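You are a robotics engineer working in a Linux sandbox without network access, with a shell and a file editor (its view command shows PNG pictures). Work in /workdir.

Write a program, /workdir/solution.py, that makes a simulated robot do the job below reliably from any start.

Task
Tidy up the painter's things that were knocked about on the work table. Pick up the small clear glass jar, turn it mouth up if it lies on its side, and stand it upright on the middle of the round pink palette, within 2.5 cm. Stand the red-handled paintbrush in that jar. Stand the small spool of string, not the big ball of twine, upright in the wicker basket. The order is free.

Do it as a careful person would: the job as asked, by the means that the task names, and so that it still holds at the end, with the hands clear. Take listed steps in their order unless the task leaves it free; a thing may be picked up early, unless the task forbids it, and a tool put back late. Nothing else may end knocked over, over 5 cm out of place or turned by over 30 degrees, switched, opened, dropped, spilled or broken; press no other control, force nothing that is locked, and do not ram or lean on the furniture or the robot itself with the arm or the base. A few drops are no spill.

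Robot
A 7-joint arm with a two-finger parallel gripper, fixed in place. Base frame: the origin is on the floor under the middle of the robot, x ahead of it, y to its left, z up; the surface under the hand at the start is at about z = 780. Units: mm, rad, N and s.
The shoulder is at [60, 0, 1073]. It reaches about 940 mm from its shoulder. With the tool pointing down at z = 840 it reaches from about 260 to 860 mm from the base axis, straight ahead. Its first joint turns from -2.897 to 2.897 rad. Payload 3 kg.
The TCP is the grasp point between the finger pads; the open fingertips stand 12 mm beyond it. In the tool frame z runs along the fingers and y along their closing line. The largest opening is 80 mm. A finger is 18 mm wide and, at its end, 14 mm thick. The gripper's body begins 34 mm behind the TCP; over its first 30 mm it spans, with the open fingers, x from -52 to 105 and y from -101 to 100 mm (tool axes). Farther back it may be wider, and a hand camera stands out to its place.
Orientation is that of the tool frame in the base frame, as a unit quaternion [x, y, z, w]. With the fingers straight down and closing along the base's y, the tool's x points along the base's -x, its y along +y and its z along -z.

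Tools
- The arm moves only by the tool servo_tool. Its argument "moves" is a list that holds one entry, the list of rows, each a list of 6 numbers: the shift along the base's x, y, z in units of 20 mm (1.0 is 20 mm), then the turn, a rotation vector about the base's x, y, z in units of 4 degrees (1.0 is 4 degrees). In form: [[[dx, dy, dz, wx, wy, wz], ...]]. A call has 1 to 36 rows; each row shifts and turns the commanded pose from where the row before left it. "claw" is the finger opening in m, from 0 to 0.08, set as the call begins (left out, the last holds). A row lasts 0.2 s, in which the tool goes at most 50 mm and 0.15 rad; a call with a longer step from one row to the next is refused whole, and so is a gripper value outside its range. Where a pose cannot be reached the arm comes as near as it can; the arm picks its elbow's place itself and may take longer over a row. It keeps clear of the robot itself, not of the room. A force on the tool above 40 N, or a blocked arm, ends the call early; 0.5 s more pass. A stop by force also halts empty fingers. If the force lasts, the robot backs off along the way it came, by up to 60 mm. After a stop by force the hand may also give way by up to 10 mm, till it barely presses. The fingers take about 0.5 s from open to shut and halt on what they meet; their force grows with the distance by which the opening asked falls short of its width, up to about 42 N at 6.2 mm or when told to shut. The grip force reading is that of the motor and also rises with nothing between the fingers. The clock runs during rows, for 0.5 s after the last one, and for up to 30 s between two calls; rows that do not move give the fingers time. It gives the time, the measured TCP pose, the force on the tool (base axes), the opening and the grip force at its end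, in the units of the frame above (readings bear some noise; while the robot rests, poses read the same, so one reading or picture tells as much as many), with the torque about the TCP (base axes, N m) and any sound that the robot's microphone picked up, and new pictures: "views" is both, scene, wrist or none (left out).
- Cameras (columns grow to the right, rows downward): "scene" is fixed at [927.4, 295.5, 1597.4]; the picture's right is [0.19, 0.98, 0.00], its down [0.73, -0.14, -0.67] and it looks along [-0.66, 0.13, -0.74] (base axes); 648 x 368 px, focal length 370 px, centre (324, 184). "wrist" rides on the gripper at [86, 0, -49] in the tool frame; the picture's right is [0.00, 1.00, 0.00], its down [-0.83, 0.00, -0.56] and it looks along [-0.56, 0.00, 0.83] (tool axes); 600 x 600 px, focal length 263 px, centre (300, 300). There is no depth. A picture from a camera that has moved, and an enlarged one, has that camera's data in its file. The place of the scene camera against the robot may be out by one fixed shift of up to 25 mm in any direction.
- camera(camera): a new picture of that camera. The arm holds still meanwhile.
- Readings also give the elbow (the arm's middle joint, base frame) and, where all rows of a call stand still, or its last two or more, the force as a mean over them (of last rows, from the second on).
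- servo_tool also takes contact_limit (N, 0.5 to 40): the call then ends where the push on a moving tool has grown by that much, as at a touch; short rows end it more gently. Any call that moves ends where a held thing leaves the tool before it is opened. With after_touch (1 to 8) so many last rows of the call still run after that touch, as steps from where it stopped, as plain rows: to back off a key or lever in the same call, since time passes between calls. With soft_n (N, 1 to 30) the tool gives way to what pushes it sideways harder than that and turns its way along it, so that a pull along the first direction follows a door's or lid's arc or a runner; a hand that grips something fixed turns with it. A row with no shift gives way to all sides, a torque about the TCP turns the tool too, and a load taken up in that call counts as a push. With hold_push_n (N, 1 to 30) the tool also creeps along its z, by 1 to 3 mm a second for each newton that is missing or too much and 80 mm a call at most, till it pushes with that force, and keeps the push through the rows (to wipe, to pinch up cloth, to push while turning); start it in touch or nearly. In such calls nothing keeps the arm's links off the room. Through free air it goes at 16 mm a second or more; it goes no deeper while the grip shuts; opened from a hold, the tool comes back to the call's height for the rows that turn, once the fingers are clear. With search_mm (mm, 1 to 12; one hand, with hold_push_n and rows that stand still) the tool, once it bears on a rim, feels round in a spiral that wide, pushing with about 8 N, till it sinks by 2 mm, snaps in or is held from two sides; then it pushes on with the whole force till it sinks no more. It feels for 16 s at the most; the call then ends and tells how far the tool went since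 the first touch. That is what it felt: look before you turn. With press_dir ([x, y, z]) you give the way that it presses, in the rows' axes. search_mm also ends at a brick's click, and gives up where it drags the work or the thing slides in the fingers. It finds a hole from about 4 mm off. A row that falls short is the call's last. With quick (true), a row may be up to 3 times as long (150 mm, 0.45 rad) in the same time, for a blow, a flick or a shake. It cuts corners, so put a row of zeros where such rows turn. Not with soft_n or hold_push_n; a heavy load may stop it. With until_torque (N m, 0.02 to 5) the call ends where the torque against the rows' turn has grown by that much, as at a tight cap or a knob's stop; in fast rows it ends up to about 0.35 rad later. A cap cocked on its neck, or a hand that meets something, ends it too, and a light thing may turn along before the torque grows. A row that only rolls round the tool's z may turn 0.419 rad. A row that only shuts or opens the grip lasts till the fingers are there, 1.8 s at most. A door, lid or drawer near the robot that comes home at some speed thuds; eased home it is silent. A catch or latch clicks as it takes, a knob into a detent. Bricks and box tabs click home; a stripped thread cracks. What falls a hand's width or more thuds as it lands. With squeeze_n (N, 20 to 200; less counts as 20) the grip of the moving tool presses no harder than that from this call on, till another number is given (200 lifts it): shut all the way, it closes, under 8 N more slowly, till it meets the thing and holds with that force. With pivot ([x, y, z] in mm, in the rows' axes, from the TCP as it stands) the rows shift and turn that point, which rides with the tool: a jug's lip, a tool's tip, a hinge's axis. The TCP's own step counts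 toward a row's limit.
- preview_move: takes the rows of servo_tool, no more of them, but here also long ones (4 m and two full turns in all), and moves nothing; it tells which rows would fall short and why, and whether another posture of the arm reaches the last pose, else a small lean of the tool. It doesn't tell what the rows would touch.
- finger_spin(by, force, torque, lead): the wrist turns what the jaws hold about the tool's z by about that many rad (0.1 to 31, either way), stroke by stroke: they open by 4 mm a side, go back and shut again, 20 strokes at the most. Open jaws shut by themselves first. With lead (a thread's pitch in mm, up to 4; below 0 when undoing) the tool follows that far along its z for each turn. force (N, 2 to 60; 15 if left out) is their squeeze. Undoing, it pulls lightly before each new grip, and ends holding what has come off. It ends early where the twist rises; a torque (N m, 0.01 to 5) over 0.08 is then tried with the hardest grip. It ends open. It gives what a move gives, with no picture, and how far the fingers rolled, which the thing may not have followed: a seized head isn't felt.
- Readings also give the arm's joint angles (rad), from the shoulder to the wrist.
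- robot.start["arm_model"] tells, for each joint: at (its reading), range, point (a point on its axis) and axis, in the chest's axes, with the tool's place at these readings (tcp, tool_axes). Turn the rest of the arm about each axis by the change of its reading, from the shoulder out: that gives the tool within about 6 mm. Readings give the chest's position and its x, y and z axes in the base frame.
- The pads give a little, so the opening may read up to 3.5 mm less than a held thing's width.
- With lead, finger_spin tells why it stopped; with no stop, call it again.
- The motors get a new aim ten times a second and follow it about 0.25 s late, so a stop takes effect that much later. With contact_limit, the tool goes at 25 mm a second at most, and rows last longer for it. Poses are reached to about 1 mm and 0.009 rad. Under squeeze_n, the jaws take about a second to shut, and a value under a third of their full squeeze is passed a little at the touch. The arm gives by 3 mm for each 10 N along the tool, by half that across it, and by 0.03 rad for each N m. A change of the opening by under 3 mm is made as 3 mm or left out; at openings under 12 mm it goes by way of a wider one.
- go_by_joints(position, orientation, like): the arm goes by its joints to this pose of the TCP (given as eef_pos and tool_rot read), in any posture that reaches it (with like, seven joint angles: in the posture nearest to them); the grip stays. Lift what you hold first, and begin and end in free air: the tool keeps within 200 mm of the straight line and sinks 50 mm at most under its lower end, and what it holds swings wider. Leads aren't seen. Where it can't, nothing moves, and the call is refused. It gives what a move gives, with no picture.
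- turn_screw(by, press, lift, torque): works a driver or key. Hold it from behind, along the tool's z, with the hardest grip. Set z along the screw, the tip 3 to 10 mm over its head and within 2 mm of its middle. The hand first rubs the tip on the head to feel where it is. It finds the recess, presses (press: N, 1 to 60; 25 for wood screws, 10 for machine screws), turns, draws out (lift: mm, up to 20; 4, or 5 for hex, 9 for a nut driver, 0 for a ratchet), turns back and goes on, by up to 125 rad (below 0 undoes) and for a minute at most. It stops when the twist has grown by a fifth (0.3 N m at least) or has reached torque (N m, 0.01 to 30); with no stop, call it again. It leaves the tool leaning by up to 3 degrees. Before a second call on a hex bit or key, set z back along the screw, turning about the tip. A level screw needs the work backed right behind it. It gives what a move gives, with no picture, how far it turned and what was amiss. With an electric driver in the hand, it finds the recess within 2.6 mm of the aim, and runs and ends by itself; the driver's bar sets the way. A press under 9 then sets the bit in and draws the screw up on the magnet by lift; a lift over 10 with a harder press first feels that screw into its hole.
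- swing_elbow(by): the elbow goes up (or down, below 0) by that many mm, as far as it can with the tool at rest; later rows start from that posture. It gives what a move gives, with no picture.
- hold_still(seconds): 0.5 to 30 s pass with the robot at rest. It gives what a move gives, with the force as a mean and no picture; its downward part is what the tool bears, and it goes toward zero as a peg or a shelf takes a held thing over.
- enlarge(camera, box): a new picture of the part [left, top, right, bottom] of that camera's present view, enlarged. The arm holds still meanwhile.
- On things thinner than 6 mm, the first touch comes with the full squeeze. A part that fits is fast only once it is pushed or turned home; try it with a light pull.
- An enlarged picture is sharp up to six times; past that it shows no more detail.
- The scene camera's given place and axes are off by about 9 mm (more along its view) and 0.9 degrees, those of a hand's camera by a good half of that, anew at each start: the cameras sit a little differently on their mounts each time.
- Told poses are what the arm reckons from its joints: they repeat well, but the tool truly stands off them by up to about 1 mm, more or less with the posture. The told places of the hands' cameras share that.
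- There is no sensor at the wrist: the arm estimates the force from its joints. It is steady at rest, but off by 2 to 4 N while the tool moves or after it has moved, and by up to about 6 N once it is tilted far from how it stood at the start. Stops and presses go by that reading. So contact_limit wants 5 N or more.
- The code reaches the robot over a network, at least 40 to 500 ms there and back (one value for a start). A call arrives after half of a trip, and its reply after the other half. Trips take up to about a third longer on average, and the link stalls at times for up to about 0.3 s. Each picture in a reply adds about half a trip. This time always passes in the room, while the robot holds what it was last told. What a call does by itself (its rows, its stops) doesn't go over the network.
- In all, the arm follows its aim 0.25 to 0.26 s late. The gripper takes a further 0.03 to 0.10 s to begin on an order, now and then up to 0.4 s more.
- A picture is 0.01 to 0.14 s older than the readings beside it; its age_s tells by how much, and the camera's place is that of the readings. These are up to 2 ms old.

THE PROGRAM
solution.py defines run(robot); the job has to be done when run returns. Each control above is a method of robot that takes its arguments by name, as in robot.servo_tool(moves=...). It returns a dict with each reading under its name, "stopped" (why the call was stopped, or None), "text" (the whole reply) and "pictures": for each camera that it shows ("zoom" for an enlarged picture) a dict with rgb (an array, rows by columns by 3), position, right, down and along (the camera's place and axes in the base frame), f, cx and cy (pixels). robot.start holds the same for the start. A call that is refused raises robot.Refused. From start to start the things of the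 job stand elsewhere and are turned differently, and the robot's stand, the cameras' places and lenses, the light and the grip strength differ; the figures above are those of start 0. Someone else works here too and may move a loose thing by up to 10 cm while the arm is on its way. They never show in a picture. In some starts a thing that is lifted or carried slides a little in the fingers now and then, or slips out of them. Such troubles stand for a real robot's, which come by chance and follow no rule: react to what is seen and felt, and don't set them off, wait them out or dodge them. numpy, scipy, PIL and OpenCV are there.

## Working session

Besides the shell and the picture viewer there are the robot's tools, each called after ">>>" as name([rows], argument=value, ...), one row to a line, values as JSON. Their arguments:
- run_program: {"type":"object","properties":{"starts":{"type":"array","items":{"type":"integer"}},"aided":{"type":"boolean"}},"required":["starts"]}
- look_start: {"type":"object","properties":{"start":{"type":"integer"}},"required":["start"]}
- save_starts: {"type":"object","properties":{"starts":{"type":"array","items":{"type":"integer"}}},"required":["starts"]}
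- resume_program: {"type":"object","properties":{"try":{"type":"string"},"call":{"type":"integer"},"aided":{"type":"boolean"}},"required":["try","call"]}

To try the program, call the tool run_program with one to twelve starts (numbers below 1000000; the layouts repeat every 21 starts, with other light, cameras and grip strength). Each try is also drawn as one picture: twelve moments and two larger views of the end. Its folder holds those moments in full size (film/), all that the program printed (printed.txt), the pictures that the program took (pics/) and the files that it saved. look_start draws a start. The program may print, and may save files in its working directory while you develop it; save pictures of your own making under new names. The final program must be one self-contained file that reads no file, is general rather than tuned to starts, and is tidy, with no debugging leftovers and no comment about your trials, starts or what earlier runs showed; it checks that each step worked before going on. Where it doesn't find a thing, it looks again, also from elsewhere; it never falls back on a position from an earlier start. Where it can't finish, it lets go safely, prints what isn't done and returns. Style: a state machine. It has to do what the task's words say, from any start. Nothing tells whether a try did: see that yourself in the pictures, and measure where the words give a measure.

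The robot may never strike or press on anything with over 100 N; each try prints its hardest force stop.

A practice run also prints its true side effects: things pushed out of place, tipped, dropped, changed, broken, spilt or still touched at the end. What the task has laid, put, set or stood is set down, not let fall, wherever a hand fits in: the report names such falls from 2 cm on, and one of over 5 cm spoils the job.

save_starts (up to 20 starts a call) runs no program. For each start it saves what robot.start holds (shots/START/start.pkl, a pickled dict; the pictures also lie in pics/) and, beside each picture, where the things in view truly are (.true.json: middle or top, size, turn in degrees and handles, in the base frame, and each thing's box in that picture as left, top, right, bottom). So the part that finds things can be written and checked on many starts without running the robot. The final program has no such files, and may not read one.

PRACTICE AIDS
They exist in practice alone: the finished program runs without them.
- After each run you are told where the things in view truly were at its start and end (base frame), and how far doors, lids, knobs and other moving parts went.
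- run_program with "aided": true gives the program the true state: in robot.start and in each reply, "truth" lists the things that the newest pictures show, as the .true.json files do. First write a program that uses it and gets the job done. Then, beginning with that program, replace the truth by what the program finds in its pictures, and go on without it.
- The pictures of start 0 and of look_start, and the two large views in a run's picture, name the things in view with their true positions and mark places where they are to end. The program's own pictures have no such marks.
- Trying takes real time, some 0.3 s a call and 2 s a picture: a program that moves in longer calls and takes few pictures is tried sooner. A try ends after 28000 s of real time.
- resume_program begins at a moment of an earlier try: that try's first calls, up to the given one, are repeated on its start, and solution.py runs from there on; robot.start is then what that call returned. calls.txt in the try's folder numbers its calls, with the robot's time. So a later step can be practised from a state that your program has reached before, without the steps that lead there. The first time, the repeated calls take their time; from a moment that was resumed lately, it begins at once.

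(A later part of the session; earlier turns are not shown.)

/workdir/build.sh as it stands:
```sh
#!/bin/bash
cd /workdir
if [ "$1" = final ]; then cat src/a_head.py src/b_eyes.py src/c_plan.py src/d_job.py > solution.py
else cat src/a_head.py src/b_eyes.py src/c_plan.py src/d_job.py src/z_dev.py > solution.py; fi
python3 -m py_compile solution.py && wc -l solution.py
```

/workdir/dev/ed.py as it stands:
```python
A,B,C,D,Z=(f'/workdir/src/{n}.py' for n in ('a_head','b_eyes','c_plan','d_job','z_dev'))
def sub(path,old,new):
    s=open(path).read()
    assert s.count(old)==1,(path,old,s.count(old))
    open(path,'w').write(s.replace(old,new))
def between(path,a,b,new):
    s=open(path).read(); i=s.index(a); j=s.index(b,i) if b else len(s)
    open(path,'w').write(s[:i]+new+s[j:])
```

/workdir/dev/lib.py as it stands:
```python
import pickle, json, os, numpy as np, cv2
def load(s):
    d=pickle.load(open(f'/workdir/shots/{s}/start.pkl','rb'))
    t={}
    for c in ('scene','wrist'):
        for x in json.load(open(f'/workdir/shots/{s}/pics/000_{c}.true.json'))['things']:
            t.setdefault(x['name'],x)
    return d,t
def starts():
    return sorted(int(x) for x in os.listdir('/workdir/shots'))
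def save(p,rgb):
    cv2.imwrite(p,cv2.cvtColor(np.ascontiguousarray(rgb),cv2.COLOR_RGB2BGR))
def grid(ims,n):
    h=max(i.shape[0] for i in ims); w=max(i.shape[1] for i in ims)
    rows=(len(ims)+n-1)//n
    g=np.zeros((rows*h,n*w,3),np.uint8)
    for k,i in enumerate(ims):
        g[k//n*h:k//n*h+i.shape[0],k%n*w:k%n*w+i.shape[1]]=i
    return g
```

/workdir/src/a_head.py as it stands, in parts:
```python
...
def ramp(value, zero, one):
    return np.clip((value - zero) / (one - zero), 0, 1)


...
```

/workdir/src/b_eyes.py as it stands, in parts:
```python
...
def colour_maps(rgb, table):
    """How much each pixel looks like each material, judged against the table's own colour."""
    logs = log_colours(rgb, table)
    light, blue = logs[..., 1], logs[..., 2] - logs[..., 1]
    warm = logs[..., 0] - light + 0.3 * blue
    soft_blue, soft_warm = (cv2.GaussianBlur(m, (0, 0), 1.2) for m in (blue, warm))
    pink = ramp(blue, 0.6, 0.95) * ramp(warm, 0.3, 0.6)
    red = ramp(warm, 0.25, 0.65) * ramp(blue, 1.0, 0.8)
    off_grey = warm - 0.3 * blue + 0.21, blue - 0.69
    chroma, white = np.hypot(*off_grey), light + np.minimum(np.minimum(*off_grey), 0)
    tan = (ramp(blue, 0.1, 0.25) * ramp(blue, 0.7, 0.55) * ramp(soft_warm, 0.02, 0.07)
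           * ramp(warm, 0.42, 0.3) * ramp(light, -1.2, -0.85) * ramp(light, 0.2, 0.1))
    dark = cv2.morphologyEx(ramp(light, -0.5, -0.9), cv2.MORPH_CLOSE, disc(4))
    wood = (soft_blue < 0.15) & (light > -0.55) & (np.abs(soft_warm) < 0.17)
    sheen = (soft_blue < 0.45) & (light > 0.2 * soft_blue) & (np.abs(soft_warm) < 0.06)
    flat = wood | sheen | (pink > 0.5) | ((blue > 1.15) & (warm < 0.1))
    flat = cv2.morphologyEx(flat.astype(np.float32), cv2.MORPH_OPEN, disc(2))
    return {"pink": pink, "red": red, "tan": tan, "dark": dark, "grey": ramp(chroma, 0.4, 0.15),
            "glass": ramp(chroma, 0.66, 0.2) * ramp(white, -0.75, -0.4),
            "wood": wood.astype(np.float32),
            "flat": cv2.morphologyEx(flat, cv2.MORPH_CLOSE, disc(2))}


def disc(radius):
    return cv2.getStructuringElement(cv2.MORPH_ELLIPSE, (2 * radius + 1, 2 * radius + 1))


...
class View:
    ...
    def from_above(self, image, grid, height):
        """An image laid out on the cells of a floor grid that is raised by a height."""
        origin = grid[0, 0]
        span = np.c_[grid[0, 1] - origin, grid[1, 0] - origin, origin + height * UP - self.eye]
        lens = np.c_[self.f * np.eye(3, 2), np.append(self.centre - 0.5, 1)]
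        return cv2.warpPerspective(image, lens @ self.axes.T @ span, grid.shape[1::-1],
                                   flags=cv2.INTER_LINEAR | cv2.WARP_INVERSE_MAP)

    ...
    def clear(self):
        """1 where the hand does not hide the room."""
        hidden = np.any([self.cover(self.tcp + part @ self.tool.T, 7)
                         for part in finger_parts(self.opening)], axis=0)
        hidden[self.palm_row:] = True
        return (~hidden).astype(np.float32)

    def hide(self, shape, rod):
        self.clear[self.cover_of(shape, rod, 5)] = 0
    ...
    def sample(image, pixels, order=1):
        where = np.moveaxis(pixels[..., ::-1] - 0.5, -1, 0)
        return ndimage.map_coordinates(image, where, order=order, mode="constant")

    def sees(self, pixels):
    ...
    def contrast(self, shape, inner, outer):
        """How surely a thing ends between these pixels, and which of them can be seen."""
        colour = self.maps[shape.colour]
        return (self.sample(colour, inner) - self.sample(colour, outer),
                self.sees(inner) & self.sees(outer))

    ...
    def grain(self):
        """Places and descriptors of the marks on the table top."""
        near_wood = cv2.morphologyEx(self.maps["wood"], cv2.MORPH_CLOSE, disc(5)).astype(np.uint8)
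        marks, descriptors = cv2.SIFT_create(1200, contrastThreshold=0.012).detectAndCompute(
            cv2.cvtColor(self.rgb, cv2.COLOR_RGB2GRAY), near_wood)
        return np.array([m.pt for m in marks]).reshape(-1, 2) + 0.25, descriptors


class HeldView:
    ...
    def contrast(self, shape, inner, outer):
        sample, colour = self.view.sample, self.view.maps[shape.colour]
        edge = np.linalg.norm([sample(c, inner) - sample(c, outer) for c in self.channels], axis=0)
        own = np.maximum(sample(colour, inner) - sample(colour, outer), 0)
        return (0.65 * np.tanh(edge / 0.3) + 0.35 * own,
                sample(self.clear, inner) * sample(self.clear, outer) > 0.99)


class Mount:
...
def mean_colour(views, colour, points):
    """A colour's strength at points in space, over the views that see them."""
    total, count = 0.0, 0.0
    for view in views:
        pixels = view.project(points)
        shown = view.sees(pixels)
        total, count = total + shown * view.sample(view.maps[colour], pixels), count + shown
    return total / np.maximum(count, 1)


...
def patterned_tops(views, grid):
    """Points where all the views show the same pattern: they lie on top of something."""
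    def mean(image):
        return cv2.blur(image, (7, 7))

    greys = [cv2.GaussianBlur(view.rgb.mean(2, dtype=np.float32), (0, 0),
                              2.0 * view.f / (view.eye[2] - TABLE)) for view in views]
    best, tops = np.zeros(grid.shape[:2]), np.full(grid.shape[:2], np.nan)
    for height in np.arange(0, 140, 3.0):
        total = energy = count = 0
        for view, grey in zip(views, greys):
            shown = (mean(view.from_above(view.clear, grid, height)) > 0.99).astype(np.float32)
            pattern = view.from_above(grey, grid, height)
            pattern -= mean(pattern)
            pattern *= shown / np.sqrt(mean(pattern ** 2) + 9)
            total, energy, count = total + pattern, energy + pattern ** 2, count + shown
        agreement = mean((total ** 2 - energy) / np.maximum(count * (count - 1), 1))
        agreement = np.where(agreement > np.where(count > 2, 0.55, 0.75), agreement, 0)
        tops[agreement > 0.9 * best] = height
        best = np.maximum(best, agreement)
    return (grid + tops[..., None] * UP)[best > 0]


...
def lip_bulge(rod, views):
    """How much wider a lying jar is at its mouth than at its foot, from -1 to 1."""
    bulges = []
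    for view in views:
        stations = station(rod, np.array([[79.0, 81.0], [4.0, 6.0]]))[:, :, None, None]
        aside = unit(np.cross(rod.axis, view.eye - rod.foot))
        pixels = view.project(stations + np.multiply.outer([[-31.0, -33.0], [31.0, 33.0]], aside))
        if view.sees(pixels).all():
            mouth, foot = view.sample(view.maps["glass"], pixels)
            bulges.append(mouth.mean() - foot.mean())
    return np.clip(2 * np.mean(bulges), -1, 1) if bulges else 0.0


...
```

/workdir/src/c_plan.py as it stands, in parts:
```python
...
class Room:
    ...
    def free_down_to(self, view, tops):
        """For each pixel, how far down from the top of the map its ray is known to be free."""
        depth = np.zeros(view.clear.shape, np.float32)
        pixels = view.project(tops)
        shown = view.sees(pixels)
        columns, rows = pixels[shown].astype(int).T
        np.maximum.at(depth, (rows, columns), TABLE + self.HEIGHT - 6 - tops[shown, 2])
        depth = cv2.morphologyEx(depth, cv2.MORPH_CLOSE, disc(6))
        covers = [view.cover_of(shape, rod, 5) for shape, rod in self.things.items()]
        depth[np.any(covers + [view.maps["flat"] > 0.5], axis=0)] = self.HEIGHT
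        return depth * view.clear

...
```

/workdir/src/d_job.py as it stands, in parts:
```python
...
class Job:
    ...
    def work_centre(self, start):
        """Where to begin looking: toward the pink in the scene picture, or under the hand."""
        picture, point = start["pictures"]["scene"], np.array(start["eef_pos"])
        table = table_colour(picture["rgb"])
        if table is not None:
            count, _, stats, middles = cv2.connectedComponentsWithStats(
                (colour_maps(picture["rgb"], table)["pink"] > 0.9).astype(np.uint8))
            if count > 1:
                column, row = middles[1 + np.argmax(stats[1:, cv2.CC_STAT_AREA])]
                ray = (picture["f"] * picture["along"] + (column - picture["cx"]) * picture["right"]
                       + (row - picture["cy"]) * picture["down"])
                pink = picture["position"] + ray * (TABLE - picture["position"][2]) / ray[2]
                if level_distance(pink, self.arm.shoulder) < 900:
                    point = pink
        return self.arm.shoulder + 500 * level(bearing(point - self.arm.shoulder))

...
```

>>> run_program(starts=[47,48,50,52,53,54,55,56,57,58,59,60], aided=true)

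```text
start 47: the program ran to its end; ended at 246 s after 120 calls; force stops 0; side effects: none; picture: runs/017_start47/film.png
truly, at the start (base frame, mm): brush jar middle [378.0, -399.0, 811.0], turned 130.0 degrees; round palette middle [523.0, -224.0, 786.0], turned -2.0 degrees; string spool middle [595.0, 133.0, 818.0], turned 154.0 degrees; wicker basket top [668.0, -565.0, 786.0], turned -121.0 degrees; wash brush middle [445.0, -300.0, 786.0], turned -46.0 degrees; wash brush jar top [350.0, -425.0, 810.0], turned 130.0 degrees; twine ball middle [285.0, -478.0, 829.0], turned 45.0 degrees
truly, at the end (base frame, mm): brush jar middle [523.0, -224.0, 834.0], turned 97.0 degrees; round palette middle [523.0, -224.0, 786.0], turned -2.0 degrees; string spool middle [669.0, -565.0, 824.0], turned 157.0 degrees; wash brush middle [525.0, -225.0, 896.0], turned -22.0 degrees; wash brush jar top [523.0, -224.0, 796.0], turned 97.0 degrees; twine offcut middle [681.0, 31.0, 782.0]
truly, parts that move: stickered laptop lid turns from 0 (shut) to 135 (open) degrees: 107 at the start, 107 to 107 on the way, 107 at the end
Done.

start 48: the program did not end by itself; ended at 131 s after 61 calls; force stops 0; side effects: none; picture: runs/017_start48/film.png
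truly, at the start (base frame, mm): brush jar middle [499.0, -64.0, 811.0], turned 175.0 degrees; round palette middle [523.0, 79.0, 786.0], turned 3.0 degrees; string spool middle [462.0, 307.0, 818.0], turned 175.0 degrees; wicker basket top [965.0, 14.0, 786.0], turned -2.0 degrees; wash brush middle [369.0, -14.0, 786.0], turned -110.0 degrees; wash brush jar top [498.0, -103.0, 810.0], turned 175.0 degrees; twine ball middle [490.0, -186.0, 829.0], turned 90.0 degrees
truly, at the end (base frame, mm): brush jar middle [499.0, -64.0, 811.0], turned 175.0 degrees; round palette middle [523.0, 79.0, 786.0], turned 3.0 degrees; string spool middle [933.0, 14.0, 824.0], turned 169.0 degrees; wicker basket top [965.0, 14.0, 786.0], turned -2.0 degrees; wash brush middle [369.0, -14.0, 786.0], turned -110.0 degrees; wash brush jar top [498.0, -103.0, 810.0], turned 175.0 degrees; twine ball middle [490.0, -186.0, 829.0], turned 90.0 degrees; stickered laptop lid middle [805.0, -420.0, 876.0], turned to 107.0 degrees (shut 0.0, open 135.0)
truly, parts that move: stickered laptop lid turns from 0 (shut) to 135 (open) degrees: 107 at the start, 107 to 107 on the way, 107 at the end

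start 50: the program ran to its end; ended at 255 s after 120 calls; force stops 0; side effects: none; picture: runs/017_start50/film.png
truly, at the start (base frame, mm): brush jar middle [434.0, 414.0, 811.0], turned -140.0 degrees; round palette middle [356.0, 509.0, 786.0], turned 142.0 degrees; string spool middle [209.0, 386.0, 818.0], turned -177.0 degrees; wicker basket top [654.0, 607.0, 786.0], turned 115.0 degrees; wash brush middle [83.0, 510.0, 786.0], turned 121.0 degrees; wash brush jar top [461.0, 386.0, 810.0], turned -140.0 degrees; twine ball middle [514.0, 321.0, 829.0], turned 135.0 degrees
truly, at the end (base frame, mm): brush jar middle [357.0, 510.0, 834.0], turned -177.0 degrees; round palette middle [356.0, 509.0, 786.0], turned 142.0 degrees; string spool middle [654.0, 609.0, 824.0], turned -110.0 degrees; wicker basket top [654.0, 607.0, 786.0], turned 115.0 degrees; wash brush middle [356.0, 510.0, 896.0], turned 102.0 degrees; wash brush jar top [357.0, 510.0, 796.0], turned -177.0 degrees; twine ball middle [514.0, 321.0, 829.0], turned 135.0 degrees
truly, parts that move: stickered laptop lid turns from 0 (shut) to 135 (open) degrees: 107 at the start, 107 to 107 on the way, 107 at the end
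Done.

start 52: the program ran to its end; ended at 262 s after 120 calls; force stops 0; side effects: none; picture: runs/017_start52/film.png
truly, at the start (base frame, mm): brush jar middle [344.0, 292.0, 811.0], turned 64.0 degrees; round palette middle [354.0, 519.0, 786.0], turned 0.0 degrees; string spool middle [125.0, 614.0, 818.0], turned -23.0 degrees; wicker basket top [538.0, 696.0, 786.0], turned -45.0 degrees; wash brush middle [35.0, 537.0, 786.0], turned 134.0 degrees; wash brush jar top [379.0, 277.0, 810.0], turned 64.0 degrees; twine offcut middle [-31.0, 681.0, 782.0]
truly, at the end (base frame, mm): brush jar middle [355.0, 518.0, 834.0], turned -29.0 degrees; round palette middle [354.0, 519.0, 786.0], turned 0.0 degrees; string spool middle [539.0, 697.0, 824.0], turned -37.0 degrees; wicker basket top [538.0, 697.0, 786.0], turned -45.0 degrees; wash brush middle [355.0, 517.0, 896.0], turned 61.0 degrees; wash brush jar top [355.0, 518.0, 796.0], turned -29.0 degrees; twine ball middle [474.0, 290.0, 829.0], turned 135.0 degrees
truly, parts that move: stickered laptop lid turns from 0 (shut) to 135 (open) degrees: 107 at the start, 107 to 107 on the way, 107 at the end
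Done.

start 53: the program did not end by itself; ended at 67 s after 28 calls; force stops 0; side effects: none; picture: runs/017_start53/film.png
truly, at the start (base frame, mm): brush jar middle [527.0, 313.0, 823.0], turned 135.0 degrees; round palette middle [397.0, 476.0, 786.0], turned 15.0 degrees; string spool middle [74.0, 465.0, 818.0], turned 20.0 degrees; wicker basket top [679.0, 584.0, 786.0], turned 167.0 degrees; wash brush middle [246.0, 455.0, 786.0], turned -175.0 degrees; wash brush jar top [527.0, 313.0, 784.0], turned 135.0 degrees; twine ball middle [583.0, 250.0, 829.0], turned 138.0 degrees
truly, at the end (base frame, mm): brush jar middle [527.0, 313.0, 823.0], turned 135.0 degrees; round palette middle [397.0, 476.0, 786.0], turned 15.0 degrees; string spool middle [74.0, 465.0, 818.0], turned 20.0 degrees; wicker basket top [679.0, 584.0, 786.0], turned 167.0 degrees; wash brush middle [246.0, 455.0, 786.0], turned -175.0 degrees; wash brush jar top [527.0, 313.0, 784.0], turned 135.0 degrees; twine offcut middle [75.0, 646.0, 782.0]; card set middle [249.0, 727.0, 819.0], turned 153.0 degrees; card set middle [254.0, 729.0, 822.0], turned 165.0 degrees; paperback book middle [268.0, 712.0, 797.0], turned 155.0 degrees; card set middle [256.0, 732.0, 825.0], turned 157.0 degrees; card set middle [264.0, 734.0, 828.0], turned 162.0 degrees; class timetable middle [291.0, 760.0, 808.0], its own corners [[397.0, 793.0, 791.0], [240.0, 859.0, 789.0], [183.0, 725.0, 814.0], [340.0, 659.0, 814.0]], 100% lying open; gift tag middle [-57.0, 823.0, 786.0], turned -165.0 degrees; empty envelope middle [-83.0, 817.0, 785.0], its own corners [[-30.0, 876.0, 788.0], [-120.0, 887.0, 790.0], [-135.0, 759.0, 780.0], [-46.0, 748.0, 780.0]], 100% lying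 open; card sleeve middle [-58.0, 879.0, 788.0], turned -169.0 degrees
truly, parts that move: stickered laptop lid turns from 0 (shut) to 135 (open) degrees: 107 at the start, 107 to 107 on the way, 107 at the end

start 54: the program ran to its end; ended at 404 s after 201 calls; force stops 0; side effects: none; picture: runs/017_start54/film.png
truly, at the start (base frame, mm): brush jar middle [499.0, 186.0, 811.0], turned 175.0 degrees; round palette middle [474.0, 406.0, 786.0], turned -65.0 degrees; string spool middle [433.0, 647.0, 818.0], turned -76.0 degrees; wicker basket top [919.0, 166.0, 786.0], turned 160.0 degrees; wash brush middle [332.0, 442.0, 786.0], turned -107.0 degrees; wash brush jar top [498.0, 147.0, 810.0], turned 175.0 degrees; twine ball middle [490.0, 64.0, 829.0], turned 90.0 degrees
truly, at the end (base frame, mm): brush jar middle [476.0, 407.0, 834.0], turned 133.0 degrees; round palette middle [474.0, 406.0, 786.0], turned -65.0 degrees; string spool middle [920.0, 168.0, 824.0], turned -65.0 degrees; wicker basket top [919.0, 166.0, 786.0], turned 159.0 degrees; wash brush middle [478.0, 407.0, 896.0], turned 67.0 degrees; wash brush jar top [476.0, 407.0, 796.0], turned 133.0 degrees; twine ball middle [490.0, 62.0, 829.0], turned 92.0 degrees
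truly, parts that move: stickered laptop lid turns from 0 (shut) to 135 (open) degrees: 107 at the start, 107 to 107 on the way, 107 at the end
carry was interrupted: stopped in row 6: the held thing left the tool; the commanded pose is now the measured one
carry was interrupted: stopped in row 3: the held thing left the tool; the commanded pose is now the measured one
Done.

start 55: the program ran to its end; ended at 318 s after 150 calls; force stops 0; side effects: none; picture: runs/017_start55/film.png
truly, at the start (base frame, mm): brush jar middle [468.0, 374.0, 811.0], turned -143.0 degrees; round palette middle [356.0, 516.0, 786.0], turned -127.0 degrees; string spool middle [114.0, 508.0, 818.0], turned -124.0 degrees; wicker basket top [648.0, 552.0, 786.0], turned -43.0 degrees; wash brush middle [370.0, 353.0, 786.0], turned -125.0 degrees; wash brush jar top [495.0, 347.0, 810.0], turned -143.0 degrees; twine ball middle [549.0, 285.0, 829.0], turned 135.0 degrees
truly, at the end (base frame, mm): brush jar middle [356.0, 517.0, 834.0], turned 133.0 degrees; round palette middle [356.0, 516.0, 786.0], turned -127.0 degrees; string spool middle [648.0, 551.0, 824.0], turned -140.0 degrees; wicker basket top [648.0, 552.0, 786.0], turned -43.0 degrees; wash brush middle [358.0, 515.0, 896.0], turned 129.0 degrees; wash brush jar top [356.0, 517.0, 796.0], turned 133.0 degrees
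truly, parts that move: stickered laptop lid turns from 0 (shut) to 135 (open) degrees: 107 at the start, 107 to 107 on the way, 107 at the end
carry was interrupted: stopped in row 15: the held thing left the tool; the commanded pose is now the measured one
Done.

start 56: the program ran to its end; ended at 433 s after 175 calls; force stops 0; side effects: none; picture: runs/017_start56/film.png
truly, at the start (base frame, mm): brush jar middle [505.0, 343.0, 811.0], turned -140.0 degrees; round palette middle [440.0, 532.0, 786.0], turned 144.0 degrees; string spool middle [56.0, 480.0, 818.0], turned -129.0 degrees; wicker basket top [738.0, 482.0, 786.0], turned 141.0 degrees; wash brush middle [342.0, 216.0, 786.0], turned -41.0 degrees; wash brush jar top [531.0, 315.0, 810.0], turned -140.0 degrees; card set middle [264.0, 734.0, 828.0], turned 162.0 degrees; card set middle [256.0, 732.0, 825.0], turned 157.0 degrees; card set middle [254.0, 729.0, 822.0], turned 165.0 degrees; card set middle [249.0, 727.0, 819.0], turned 153.0 degrees; card set middle [244.0, 729.0, 816.0], turned 161.0 degrees; paperback book middle [268.0, 712.0, 797.0], turned 155.0 degrees
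truly, at the end (base frame, mm): brush jar middle [439.0, 532.0, 834.0], turned 160.0 degrees; round palette middle [440.0, 532.0, 786.0], turned 144.0 degrees; string spool middle [735.0, 481.0, 824.0], turned -158.0 degrees; wicker basket top [738.0, 482.0, 786.0], turned 141.0 degrees; wash brush middle [441.0, 530.0, 896.0], turned 64.0 degrees; wash brush jar top [439.0, 532.0, 796.0], turned 160.0 degrees; twine ball middle [584.0, 250.0, 829.0], turned 135.0 degrees
truly, parts that move: stickered laptop lid turns from 0 (shut) to 135 (open) degrees: 107 at the start, 107 to 107 on the way, 107 at the end
carry was interrupted: stopped in row 10: the held thing left the tool; the commanded pose is now the measured one
grasp was interrupted: the thing is not before the fingers
Done.

start 57: the program did not end by itself; ended at 117 s after 58 calls; force stops 0; side effects: none; picture: runs/017_start57/film.png
truly, at the start (base frame, mm): brush jar middle [485.0, 213.0, 819.0], turned 56.0 degrees; round palette middle [465.0, 272.0, 786.0], turned -174.0 degrees; string spool middle [294.0, 403.0, 818.0], turned -159.0 degrees; wicker basket top [925.0, 237.0, 786.0], turned 40.0 degrees; wash brush middle [301.0, 181.0, 786.0], turned 61.0 degrees; wash brush jar top [485.0, 176.0, 810.0], turned 56.0 degrees
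truly, at the end (base frame, mm): brush jar middle [485.0, 213.0, 819.0], turned 56.0 degrees; round palette middle [465.0, 272.0, 786.0], turned -174.0 degrees; string spool middle [894.0, 227.0, 824.0], turned -144.0 degrees; wicker basket top [925.0, 237.0, 786.0], turned 40.0 degrees; wash brush middle [301.0, 181.0, 786.0], turned 61.0 degrees; wash brush jar top [485.0, 176.0, 810.0], turned 56.0 degrees; twine ball middle [490.0, 67.0, 829.0], turned 91.0 degrees; wicker basket middle [925.0, 237.0, 830.0], turned 40.0 degrees; stickered laptop lid middle [805.0, -170.0, 876.0], turned to 107.0 degrees (shut 0.0, open 135.0)
truly, parts that move: stickered laptop lid turns from 0 (shut) to 135 (open) degrees: 107 at the start, 107 to 107 on the way, 107 at the end

start 58: the program ran to its end; ended at 251 s after 121 calls; force stops 0; side effects: none; picture: runs/017_start58/film.png
truly, at the start (base frame, mm): brush jar middle [469.0, 307.0, 811.0], turned -140.0 degrees; round palette middle [150.0, 479.0, 786.0], turned 114.0 degrees; string spool middle [6.0, 667.0, 818.0], turned 132.0 degrees; wicker basket top [750.0, 585.0, 786.0], turned -135.0 degrees; wash brush middle [221.0, 374.0, 786.0], turned 62.0 degrees; wash brush jar top [496.0, 280.0, 810.0], turned -140.0 degrees; twine ball middle [549.0, 215.0, 829.0], turned 135.0 degrees
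truly, at the end (base frame, mm): brush jar middle [152.0, 479.0, 834.0], turned -174.0 degrees; round palette middle [150.0, 480.0, 786.0], turned 114.0 degrees; string spool middle [722.0, 561.0, 824.0], turned 137.0 degrees; wicker basket top [750.0, 585.0, 786.0], turned -135.0 degrees; wash brush middle [150.0, 479.0, 896.0], turned 52.0 degrees; wash brush jar top [152.0, 479.0, 796.0], turned -174.0 degrees
truly, parts that move: stickered laptop lid turns from 0 (shut) to 135 (open) degrees: 107 at the start, 107 to 107 on the way, 107 at the end
Done.

start 59: the program ran to its end; ended at 286 s after 146 calls; force stops 0; side effects: none; picture: runs/017_start59/film.png
truly, at the start (base frame, mm): brush jar middle [434.0, 343.0, 811.0], turned -140.0 degrees; round palette middle [375.0, 473.0, 786.0], turned 21.0 degrees; string spool middle [325.0, 585.0, 818.0], turned -127.0 degrees; wicker basket top [614.0, 600.0, 786.0], turned -146.0 degrees; wash brush middle [65.0, 380.0, 786.0], turned -44.0 degrees; wash brush jar top [461.0, 315.0, 810.0], turned -140.0 degrees; card set middle [193.0, 734.0, 828.0], turned 162.0 degrees; card set middle [186.0, 732.0, 825.0], turned 157.0 degrees; card set middle [183.0, 729.0, 822.0], turned 165.0 degrees; card set middle [178.0, 727.0, 819.0], turned 153.0 degrees; card set middle [174.0, 729.0, 816.0], turned 161.0 degrees; paperback book middle [197.0, 712.0, 797.0], turned 155.0 degrees; twine offcut middle [5.0, 646.0, 782.0]; class timetable middle [220.0, 760.0, 808.0], its own corners [[326.0, 793.0, 791.0], [169.0, 859.0, 789.0], [113.0, 725.0, 814.0], [269.0, 659.0, 814.0]], 100% lying open
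truly, at the end (base frame, mm): brush jar middle [372.0, 474.0, 834.0], turned 174.0 degrees; round palette middle [376.0, 473.0, 786.0], turned 22.0 degrees; string spool middle [621.0, 604.0, 824.0], turned -118.0 degrees; wicker basket top [614.0, 600.0, 786.0], turned -146.0 degrees; wash brush middle [374.0, 474.0, 896.0], turned 83.0 degrees; wash brush jar top [372.0, 474.0, 796.0], turned 174.0 degrees; twine offcut middle [5.0, 646.0, 782.0]
truly, parts that move: stickered laptop lid turns from 0 (shut) to 135 (open) degrees: 107 at the start, 107 to 107 on the way, 107 at the end
carry was interrupted: stopped in row 17: the held thing left the tool; the commanded pose is now the measured one
carry was interrupted: stopped in row 3: the held thing left the tool; the commanded pose is now the measured one
Done.

start 60: the program did not end by itself; ended at 184 s after 94 calls; force stops 0; side effects: none; picture: runs/017_start60/film.png
truly, at the start (base frame, mm): brush jar middle [499.0, 86.0, 811.0], turned 175.0 degrees; round palette middle [512.0, 208.0, 786.0], turned 130.0 degrees; string spool middle [402.0, 661.0, 818.0], turned -87.0 degrees; wicker basket top [873.0, 108.0, 786.0], turned -49.0 degrees; wash brush middle [281.0, 479.0, 786.0], turned -93.0 degrees; wash brush jar top [498.0, 47.0, 810.0], turned 175.0 degrees; card set middle [595.0, 536.0, 822.0], turned 120.0 degrees; card set middle [605.0, 532.0, 828.0], turned 117.0 degrees; card set middle [590.0, 538.0, 819.0], turned 108.0 degrees; card set middle [599.0, 537.0, 825.0], turned 112.0 degrees; twine offcut middle [410.0, 604.0, 782.0]; card set middle [588.0, 543.0, 816.0], turned 116.0 degrees; paperback book middle [593.0, 514.0, 797.0], turned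 110.0 degrees
truly, at the end (base frame, mm): brush jar middle [521.0, 102.0, 811.0], turned 178.0 degrees; round palette middle [512.0, 208.0, 786.0], turned 130.0 degrees; string spool middle [875.0, 108.0, 824.0], turned -110.0 degrees; wicker basket top [873.0, 108.0, 786.0], turned -49.0 degrees; wash brush jar top [520.0, 63.0, 810.0], turned 178.0 degrees; twine ball middle [490.0, -36.0, 829.0], turned 90.0 degrees; wicker basket middle [873.0, 108.0, 830.0], turned -49.0 degrees; paperback book middle [593.0, 514.0, 797.0], turned 110.0 degrees; card set middle [605.0, 532.0, 828.0], turned 117.0 degrees; card set middle [595.0, 536.0, 822.0], turned 120.0 degrees; card set middle [590.0, 538.0, 819.0], turned 108.0 degrees; card set middle [599.0, 537.0, 825.0], turned 112.0 degrees; class timetable middle [643.0, 532.0, 808.0], its own corners [[741.0, 480.0, 791.0], [677.0, 637.0, 789.0], [542.0, 583.0, 814.0], [606.0, 425.0, 814.0]], 100% lying open; red folder middle [796.0, 479.0, 782.0], turned 104.0 degrees
truly, parts that move: stickered laptop lid turns from 0 (shut) to 135 (open) degrees: 107 at the start, 107 to 107 on the way, 107 at the end
set_down was interrupted: stopped in row 4: the held thing left the tool; the commanded pose is now the measured one
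carry was interrupted: stopped in row 4: the held thing left the tool; the commanded pose is now the measured one
```

```bash
cd /workdir; for s in 48 53 57 60; do echo == $s; ls runs/017_start$s; tail -3 runs/017_start$s/calls.txt; tail -5 runs/017_start$s/printed.txt; done; free -m; cat /sys/fs/cgroup/memory.events /sys/fs/cgroup/memory.max /sys/fs/cgroup/memory.peak 2>/dev/null; dmesg 2>/dev/null | tail; df -h /workdir /tmp | cat; du -sh runs /tmp
```

```text
== 48
calls.txt
film
film.png
pics
printed.txt
solution.py
59 126.6 s servo_tool
60 126.7 s camera
61 130.8 s preview_move
== 53
calls.txt
film
film.png
pics
printed.txt
solution.py
26 65.2 s servo_tool
27 65.5 s camera
28 67.2 s servo_tool
== 57
calls.txt
film
film.png
pics
printed.txt
solution.py
56 114.7 s camera
57 116.6 s servo_tool
58 116.8 s camera
== 60
calls.txt
film
film.png
pics
printed.txt
solution.py
92 181.4 s servo_tool
93 181.5 s camera
94 184.1 s servo_tool
set_down was interrupted: stopped in row 4: the held thing left the tool; the commanded pose is now the measured one
carry was interrupted: stopped in row 4: the held thing left the tool; the commanded pose is now the measured one
               total        used        free      shared  buff/cache   available
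Mem:            3984         354        3142          13         711        3630
Swap:              0           0           0
Filesystem      Size  Used Avail Use% Mounted on
/dev/vda        252G  7.6G   74G  10% /
/dev/vda        252G  7.6G   74G  10% /
5.3G	runs
847M	/tmp
du: cannot read directory '/tmp/bash_tool_59dc92cb-e656-4aa3-a8fd-41f25f1a23df': Permission denied
```

```bash
cd /workdir; grep -n "maps" src/*.py dev/rp.py | cut -c1-150; python3 - <<'E'
exec(open('dev/ed.py').read())
between(B,'''    flat = cv2.morphologyEx(flat.astype''','def disc','''    flat = cv2.morphologyEx(flat.astype(np.uint8), cv2.MORPH_OPEN, disc(2))
    maps = {"pink": pink, "red": red, "tan": tan, "dark": dark, "grey": ramp(chroma, 0.4, 0.15),
            "glass": ramp(chroma, 0.66, 0.2) * ramp(white, -0.75, -0.4), "wood": wood,
            "flat": cv2.morphologyEx(flat, cv2.MORPH_CLOSE, disc(2))}
    return {name: np.rint(255.0 * share).astype(np.uint8) for name, share in maps.items()}


''')
sub(B,'''"""How much each pixel looks like each material, judged against the table's own colour."""''','''"""How much each pixel looks like each material (0 to 255), judged against the table."""''')
sub(B,'''        return ndimage.map_coordinates(image, where, order=order, mode="constant")
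''','''        return ndimage.map_coordinates(image, where, np.float32, order, mode="constant")

    def colour(self, name, pixels):
        return self.sample(self.maps[name], pixels) / 255
''')
sub(B,'''        colour = self.maps[shape.colour]
        return (self.sample(colour, inner) - self.sample(colour, outer),''','''        return (self.colour(shape.colour, inner) - self.colour(shape.colour, outer),''')
sub(B,'''cv2.MORPH_CLOSE, disc(5)).astype(np.uint8)''','''cv2.MORPH_CLOSE, disc(5))''')
sub(B,'''        sample, colour = self.view.sample, self.view.maps[shape.colour]''','''        sample, colour = self.view.sample, self.view.colour''')
sub(B,'''np.maximum(sample(colour, inner) - sample(colour, outer), 0)''','''np.maximum(colour(shape.colour, inner) - colour(shape.colour, outer), 0)''')
sub(B,'''shown * view.sample(view.maps[colour], pixels)''','''shown * view.colour(colour, pixels)''')
sub(B,'''view.sample(view.maps["glass"], pixels)''','''view.colour("glass", pixels)''')
sub(C,'''view.maps["flat"] > 0.5''','''view.maps["flat"] > 0''')
sub(D,'''["pink"] > 0.9)''','''["pink"] > 230)''')
sub(B,'''        return (~hidden).astype(np.float32)

    def hide''','''        return (~hidden).astype(np.uint8)

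    def hide''')
sub(B,'''mean(view.from_above(view.clear, grid, height)) > 0.99''','''mean(view.from_above(np.float32(view.clear), grid, height)) > 0.99''')
E
grep -n "\.clear" src/*.py | cut -c1-170; awk 'length>100{print FILENAME": "FNR": "$0}' src/[abcd]*.py; python3 dev/replay.py 017_start47
```

```text
src/b_eyes.py:19:def colour_maps(rgb, table):
src/b_eyes.py:92:        self.maps = colour_maps(self.rgb, self.table)
src/b_eyes.py:156:        colour = self.maps[shape.colour]
src/b_eyes.py:163:        near_wood = cv2.morphologyEx(self.maps["wood"], cv2.MORPH_CLOSE, disc(5)).astype(np.uint8)
src/b_eyes.py:180:        sample, colour = self.view.sample, self.view.maps[shape.colour]
src/b_eyes.py:327:        total, count = total + shown * view.sample(view.maps[colour], pixels), count + shown
src/b_eyes.py:423:            mouth, foot = view.sample(view.maps["glass"], pixels)
src/c_plan.py:44:        depth[np.any(covers + [view.maps["flat"] > 0.5], axis=0)] = self.HEIGHT
src/d_job.py:166:                (colour_maps(picture["rgb"], table)["pink"] > 0.9).astype(np.uint8))
src/b_eyes.py:144:        self.clear[self.cover_of(shape, rod, 5)] = 0
src/b_eyes.py:155:        return self.sample(self.clear, pixels) > 0.99
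src/b_eyes.py:178:        self.clear = (~np.any(pads, axis=0)).astype(np.float32)
src/b_eyes.py:179:        self.clear[view.palm_row:] = 0
src/b_eyes.py:186:                sample(self.clear, inner) * sample(self.clear, outer) > 0.99)
src/b_eyes.py:358:            shown = (mean(view.from_above(np.float32(view.clear), grid, height)) > 0.99).astype(np.float32)
src/c_plan.py:37:        depth = np.zeros(view.clear.shape, np.float32)
src/c_plan.py:45:        return depth * view.clear
src/b_eyes.py: 358:             shown = (mean(view.from_above(np.float32(view.clear), grid, height)) > 0.99).astype(np.float32)
after import 96
SURVEY 7.0s rss 197 peak 246
INSPECT 3.8s rss 244 peak 288
PREPARE 5.3s rss 245 peak 288
SURVEY 3.4s rss 254 peak 298
INSPECT 2.4s rss 276 peak 320
SURVEY 3.3s rss 302 peak 320
INSPECT 2.5s rss 317 peak 320
SURVEY 3.5s rss 244 peak 356
Done.
```

```bash
cd /workdir; python3 - <<'E'
exec(open('dev/ed.py').read())
sub(B,'''            shown = (mean(view.from_above(np.float32(view.clear), grid, height)) > 0.99).astype(np.float32)''','''            shown = np.float32(mean(np.float32(view.from_above(view.clear, grid, height))) > 0.99)''')
E
./build.sh; python3 dev/replay.py 017_start47 | tail -2; rm -f /tmp/rl_*; rm -rf runs/00[3-8]*/pics runs/013*; dev/sum.sh 017_start54 017_start55 017_start56 017_start59 | grep -v "!!" | cut -c1-160;  dev/sum.sh 017_start47 017_start50 017_start52 017_start58 | grep -v "plan cost"
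```

```text
1763 solution.py
SURVEY 3.4s rss 244 peak 357
Done.
===== 017_start54
PREP#24 plan cost 9.2 spool home=True g=[433. 647. 851.][359. -30.] s=[921. 168. 857.][370. -30.]
PREP#58 plan cost 2.9 jar home=True g=[499. 214. 814.][270. -44.] s=[476. 404. 862.][284. 45.]
CARR#68 #69 z=896.0 w=11.9 F=[-1.9, -3.5, -1.1] stopped in row 6: the held thing left the tool; the commanded pose is now the measured one
SURV#72 refit jar 0.10 seen 3.7 [496. 173. 811.] [-0.1 0.99 0.02] err [5.71 -57.45 -0.16] tilt89
PREP#88 plan cost 2.8 jar home=True g=[489. 257. 814.][274. -44.] s=[476. 404. 862.][284. 45.]
APPR#89 refit jar 0.06 seen 1.0 [505. 215. 811.] [0.38 0.92 0.02] err [42.03 65.85 -0.16] tilt89
PREP#109 plan cost 5.9 jar home=True g=[487. 168. 815.][219. -36.] s=[475. 403. 864.][269. 53.]
GRAS#112 hold sc 0.86 d=21 [42. -0. 63.] 48.3 w=59.5 at [488. 169. 836.] err [1.92 0.54 3.76] tilt89 mine84
CARR#119 #120 z=867.0 w=0.0 F=[-1.1, -3.2, -4.7] stopped in row 3: the held thing left the tool; the commanded pose is now the measured one
PREP#139 plan cost 5.7 jar home=True g=[489. 169. 815.][400. 29.] s=[472. 406. 864.][359. -60.]
APPR#140 search jar 0.36 seen 0.8 [334. 274. 822.] [0. 0. 1.] err [-130.49 124.97 12.5] tilt89
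GRAS#142 hold sc 0.73 d=12 [-59. 1. 85.] -53.2 w=79.6 at [502. 180. 845.] err [-0.31 -3.09 -4.91] tilt89 mine82
PREP#174 plan cost 1.6 brush home=True g=[324. 415. 795.][433. -8.] s=[484. 403. 923.][329. 82.] | tops 200 122 164 145 116 298 298
===== 017_start55
PREP#24 plan cost 5.2 spool home=True g=[113. 507. 836.][383. -10.] s=[647. 553. 842.][387. -10.]
CARR#34 #35 z=947.2 w=0.0 F=[-1.7, 0.1, -1.1] stopped in row 15: the held thing left the tool; the commanded pose is now the measured one
SURV#38 refit spool 0.01 seen 3.1 [103. 522. 818.] [0. 0. 1.] err [-246.29 -72.34 0.] tilt0
INSP#46 search basket 0.18 seen 1.7 [680. 532. 830.] [0. 0. 1.] err [31.89 -19.63] tiltNone
PREP#54 plan cost 5.3 spool home=True g=[347. 594. 836.][364. -10.] s=[647. 552. 842.][358. -10.]
PREP#88 plan cost 3.1 jar home=True g=[447. 394. 814.][314. -44.] s=[356. 513. 862.][300. 45.]
RELE#102 JOINTS go_by_joints [1.01 -0.28 0.03 2.17 0.01 1.35 -0.] [284.7, 390.1, 1140.1] None
PREP#122 plan cost 2.6 brush home=True g=[352. 329. 795.][415. -8.] s=[357. 508. 923.][285. 82.] | tops 193 193 122 298 298
===== 017_start56
PREP#24 plan cost 6.4 spool home=True g=[55. 480. 841.][390. -17.] s=[741. 484. 847.][394. -17.]
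CARR#34 #35 z=903.3 w=0.0 F=[1.5, -0.6, -0.3] stopped in row 10: the held thing left the tool; the commanded pose is now the measured one
SURV#38 refit spool 0.03 seen 2.0 [57. 473. 818.] [0. 0. 1.] err [-89.55 -60.59 0.] tilt0
PREP#54 plan cost 6.4 spool home=True g=[146. 533. 841.][380. -17.] s=[738. 483. 847.][380. -17.]
GRAS#57 hold NONE err [-62.08 42.58 0.] tilt0
SURV#63 refit spool -0.01 seen 3.0 [158. 536. 818.] [0. 0. 1.] err [-50.57 43.91 0.] tilt0
PREP#79 plan cost 6.2 spool home=True g=[209. 492. 836.][387. -17.] s=[735. 482. 842.][380. -17.]
PREP#113 plan cost 3.0 jar home=True g=[483. 364. 815.][314. -36.] s=[442. 530. 864.][324. 53.]
PREP#146 plan cost 2.1 brush home=True g=[365. 196. 796.][140. -22.] s=[442. 524. 925.][294. 68.] | tops 190 193 123 300 300
===== 017_start59
INSP#16 search basket 0.39 seen 1.9 [607. 582. 830.] [0. 0. 1.] err [-6.83 -17.8] tiltNone
PREP#24 plan cost 5.3 spool home=True g=[324. 586. 836.][410. -10.] s=[614. 601. 842.][406. -10.]
CARR#34 #35 z=963.1 w=0.0 F=[0.0, -1.6, -0.2] stopped in row 17: the held thing left the tool; the commanded pose is now the measured one
SURV#38 refit spool 0.01 seen 3.8 [330. 585. 818.] [0. 0. 1.] err [-290.55 -19.18 -6.] tilt0
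PREP#54 plan cost 3.8 jar home=True g=[414. 363. 814.][315. -44.] s=[378. 471. 862.][311. 45.]
GRAS#57 hold sc 0.74 d=30 [19. 0. 62.] 17.0 w=55.7 at [414. 362. 837.] err [-3.34 3.66 16.51] tilt89 mine61
CARR#64 #65 z=865.3 w=0.0 F=[1.3, -2.8, 0.6] stopped in row 3: the held thing left the tool; the commanded pose is now the measured one
PREP#84 plan cost 3.7 jar home=True g=[407. 362. 815.][317. -36.] s=[379. 473. 864.][341. 53.]
PREP#117 plan cost 4.9 brush home=True g=[87. 360. 796.][136. -22.] s=[380. 471. 926.][341. 68.] | tops 193 116 127 301 301
===== 017_start47
===== 017_start50
RELE#72 JOINTS go_by_joints [0.83 -0.28 0.19 2.17 0.05 1.35 -0.05] [289.6, 387.4, 1140.5] None
===== 017_start52
RELE#72 JOINTS go_by_joints [1.02 -0.28 0.03 2.17 0.01 1.35 -0.] [283.3, 390.3, 1139.8] None
===== 017_start58
SURV#0 SHORT row 9 (row 9: the arm would meet the robot's body; short by 10.0 mm and 0.017 rad)
INSP#16 search basket 0.80 seen 2.0 [761. 586. 830.] [0. 0. 1.] err [11.11 0.81] tiltNone
```

>>> run_program(starts=[48,53,57,60,61,62], aided=true)

```text
start 48: the program ran to its end; ended at 442 s after 234 calls; force stops 0; side effects: none; picture: runs/018_start48/film.png
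truly, at the start (base frame, mm): brush jar middle [499.0, -64.0, 811.0], turned 175.0 degrees; round palette middle [523.0, 79.0, 786.0], turned 3.0 degrees; string spool middle [462.0, 307.0, 818.0], turned 175.0 degrees; wicker basket top [965.0, 14.0, 786.0], turned -2.0 degrees; wash brush middle [369.0, -14.0, 786.0], turned -110.0 degrees; wash brush jar top [498.0, -103.0, 810.0], turned 175.0 degrees; twine ball middle [490.0, -186.0, 829.0], turned 90.0 degrees
truly, at the end (base frame, mm): brush jar middle [524.0, 89.0, 834.0], turned 157.0 degrees; round palette middle [523.0, 87.0, 786.0], turned 11.0 degrees; string spool middle [932.0, 14.0, 824.0], turned 173.0 degrees; wicker basket top [965.0, 14.0, 786.0], turned -2.0 degrees; wash brush middle [523.0, 89.0, 896.0], turned -35.0 degrees; wash brush jar top [524.0, 89.0, 796.0], turned 157.0 degrees; card set middle [605.0, 382.0, 828.0], turned 117.0 degrees; card set middle [599.0, 387.0, 825.0], turned 112.0 degrees; card set middle [595.0, 386.0, 822.0], turned 120.0 degrees; card set middle [590.0, 388.0, 819.0], turned 108.0 degrees; card set middle [588.0, 393.0, 816.0], turned 116.0 degrees; twine offcut middle [410.0, 454.0, 782.0]; paperback book middle [593.0, 364.0, 797.0], turned 110.0 degrees; class timetable middle [643.0, 382.0, 808.0], its own corners [[741.0, 330.0, 791.0], [677.0, 487.0, 789.0], [542.0, 433.0, 814.0], [606.0, 275.0, 814.0]], 100% lying open
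truly, parts that move: stickered laptop lid turns from 0 (shut) to 135 (open) degrees: 107 at the start, 107 to 107 on the way, 107 at the end
carry was interrupted: stopped in row 7: the held thing left the tool; the commanded pose is now the measured one
carry was interrupted: stopped in row 14: the held thing left the tool; the commanded pose is now the measured one
Done.

start 53: the program ran to its end; ended at 302 s after 144 calls; force stops 0; side effects: none; picture: runs/018_start53/film.png
truly, at the start (base frame, mm): brush jar middle [527.0, 313.0, 823.0], turned 135.0 degrees; round palette middle [397.0, 476.0, 786.0], turned 15.0 degrees; string spool middle [74.0, 465.0, 818.0], turned 20.0 degrees; wicker basket top [679.0, 584.0, 786.0], turned 167.0 degrees; wash brush middle [246.0, 455.0, 786.0], turned -175.0 degrees; wash brush jar top [527.0, 313.0, 784.0], turned 135.0 degrees; twine ball middle [583.0, 250.0, 829.0], turned 138.0 degrees
truly, at the end (base frame, mm): brush jar middle [394.0, 478.0, 834.0], turned 143.0 degrees; round palette middle [397.0, 476.0, 786.0], turned 15.0 degrees; string spool middle [652.0, 593.0, 824.0], turned 41.0 degrees; wicker basket top [679.0, 584.0, 786.0], turned 167.0 degrees; wash brush middle [394.0, 479.0, 896.0], turned -112.0 degrees; wash brush jar top [394.0, 478.0, 796.0], turned 143.0 degrees; twine offcut middle [75.0, 646.0, 782.0]
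truly, parts that move: stickered laptop lid turns from 0 (shut) to 135 (open) degrees: 107 at the start, 107 to 107 on the way, 107 at the end
carry was interrupted: stopped in row 29: the held thing left the tool; the commanded pose is now the measured one
carry was interrupted: stopped in row 6: the held thing left the tool; the commanded pose is now the measured one
Done.

start 57: the program ran to its end; ended at 235 s after 118 calls; force stops 0; side effects: none; picture: runs/018_start57/film.png
truly, at the start (base frame, mm): brush jar middle [485.0, 213.0, 819.0], turned 56.0 degrees; round palette middle [465.0, 272.0, 786.0], turned -174.0 degrees; string spool middle [294.0, 403.0, 818.0], turned -159.0 degrees; wicker basket top [925.0, 237.0, 786.0], turned 40.0 degrees; wash brush middle [301.0, 181.0, 786.0], turned 61.0 degrees; wash brush jar top [485.0, 176.0, 810.0], turned 56.0 degrees
truly, at the end (base frame, mm): brush jar middle [466.0, 270.0, 834.0], turned -158.0 degrees; round palette middle [465.0, 272.0, 786.0], turned -174.0 degrees; string spool middle [893.0, 228.0, 824.0], turned -144.0 degrees; wicker basket top [925.0, 237.0, 786.0], turned 40.0 degrees; wash brush middle [466.0, 269.0, 896.0], turned -114.0 degrees; wash brush jar top [466.0, 270.0, 796.0], turned -158.0 degrees
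truly, parts that move: stickered laptop lid turns from 0 (shut) to 135 (open) degrees: 107 at the start, 107 to 107 on the way, 107 at the end
Done.

start 60: the program ran to its end; ended at 435 s after 211 calls; force stops 0; side effects: none; picture: runs/018_start60/film.png
truly, at the start (base frame, mm): brush jar middle [499.0, 86.0, 811.0], turned 175.0 degrees; round palette middle [512.0, 208.0, 786.0], turned 130.0 degrees; string spool middle [402.0, 661.0, 818.0], turned -87.0 degrees; wicker basket top [873.0, 108.0, 786.0], turned -49.0 degrees; wash brush middle [281.0, 479.0, 786.0], turned -93.0 degrees; wash brush jar top [498.0, 47.0, 810.0], turned 175.0 degrees; card set middle [595.0, 536.0, 822.0], turned 120.0 degrees; card set middle [605.0, 532.0, 828.0], turned 117.0 degrees; card set middle [590.0, 538.0, 819.0], turned 108.0 degrees; card set middle [599.0, 537.0, 825.0], turned 112.0 degrees; twine offcut middle [410.0, 604.0, 782.0]; card set middle [588.0, 543.0, 816.0], turned 116.0 degrees; paperback book middle [593.0, 514.0, 797.0], turned 110.0 degrees
truly, at the end (base frame, mm): brush jar middle [511.0, 210.0, 834.0], turned 145.0 degrees; round palette middle [512.0, 208.0, 786.0], turned 130.0 degrees; string spool middle [875.0, 110.0, 824.0], turned -19.0 degrees; wicker basket top [873.0, 108.0, 786.0], turned -49.0 degrees; wash brush middle [510.0, 211.0, 896.0], turned 103.0 degrees; wash brush jar top [511.0, 210.0, 796.0], turned 145.0 degrees
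truly, parts that move: stickered laptop lid turns from 0 (shut) to 135 (open) degrees: 107 at the start, 107 to 107 on the way, 107 at the end
carry was interrupted: stopped in row 4: the held thing left the tool; the commanded pose is now the measured one
carry was interrupted: stopped in row 20: the held thing left the tool; the commanded pose is now the measured one
carry was interrupted: stopped in row 7: the held thing left the tool; the commanded pose is now the measured one
Done.

start 61: the program ran to its end; ended at 462 s after 237 calls; force stops 0; side effects: none; picture: runs/018_start61/film.png
truly, at the start (base frame, mm): brush jar middle [374.0, 405.0, 818.0], turned -169.0 degrees; round palette middle [319.0, 448.0, 786.0], turned -75.0 degrees; string spool middle [235.0, 626.0, 818.0], turned 35.0 degrees; wicker basket top [587.0, 675.0, 786.0], turned 56.0 degrees; wash brush middle [193.0, 426.0, 786.0], turned -51.0 degrees; wash brush jar top [400.0, 377.0, 810.0], turned -169.0 degrees; twine ball middle [475.0, 288.0, 829.0], turned 136.0 degrees
truly, at the end (base frame, mm): brush jar middle [305.0, 460.0, 834.0], turned -118.0 degrees; round palette middle [301.0, 459.0, 786.0], turned -80.0 degrees; string spool middle [588.0, 676.0, 824.0], turned 77.0 degrees; wicker basket top [587.0, 675.0, 786.0], turned 56.0 degrees; wash brush middle [307.0, 461.0, 896.0], turned -13.0 degrees; wash brush jar top [305.0, 460.0, 796.0], turned -118.0 degrees; twine ball middle [475.0, 288.0, 829.0], turned 136.0 degrees
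truly, parts that move: stickered laptop lid turns from 0 (shut) to 135 (open) degrees: 107 at the start, 107 to 107 on the way, 107 at the end
carry was interrupted: stopped in row 4: the held thing left the tool; the commanded pose is now the measured one
carry was interrupted: stopped in row 8: the held thing left the tool; the commanded pose is now the measured one
Done.

start 62: the program ran to its end; ended at 296 s after 141 calls; force stops 0; side effects: none; picture: runs/018_start62/film.png
truly, at the start (base frame, mm): brush jar middle [469.0, 378.0, 811.0], turned -140.0 degrees; round palette middle [309.0, 400.0, 786.0], turned 26.0 degrees; string spool middle [231.0, 489.0, 818.0], turned -15.0 degrees; wicker basket top [629.0, 645.0, 786.0], turned -99.0 degrees; wash brush middle [371.0, 209.0, 786.0], turned -26.0 degrees; wash brush jar top [496.0, 350.0, 810.0], turned -140.0 degrees; twine ball middle [549.0, 285.0, 829.0], turned 135.0 degrees
truly, at the end (base frame, mm): brush jar middle [308.0, 399.0, 834.0], turned 165.0 degrees; round palette middle [309.0, 400.0, 786.0], turned 26.0 degrees; string spool middle [630.0, 645.0, 824.0], turned -17.0 degrees; wicker basket top [629.0, 645.0, 786.0], turned -99.0 degrees; wash brush middle [308.0, 399.0, 896.0], turned -162.0 degrees; wash brush jar top [308.0, 399.0, 796.0], turned 165.0 degrees; twine ball middle [549.0, 285.0, 829.0], turned 135.0 degrees
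truly, parts that move: stickered laptop lid turns from 0 (shut) to 135 (open) degrees: 107 at the start, 107 to 107 on the way, 107 at the end
Done.
```

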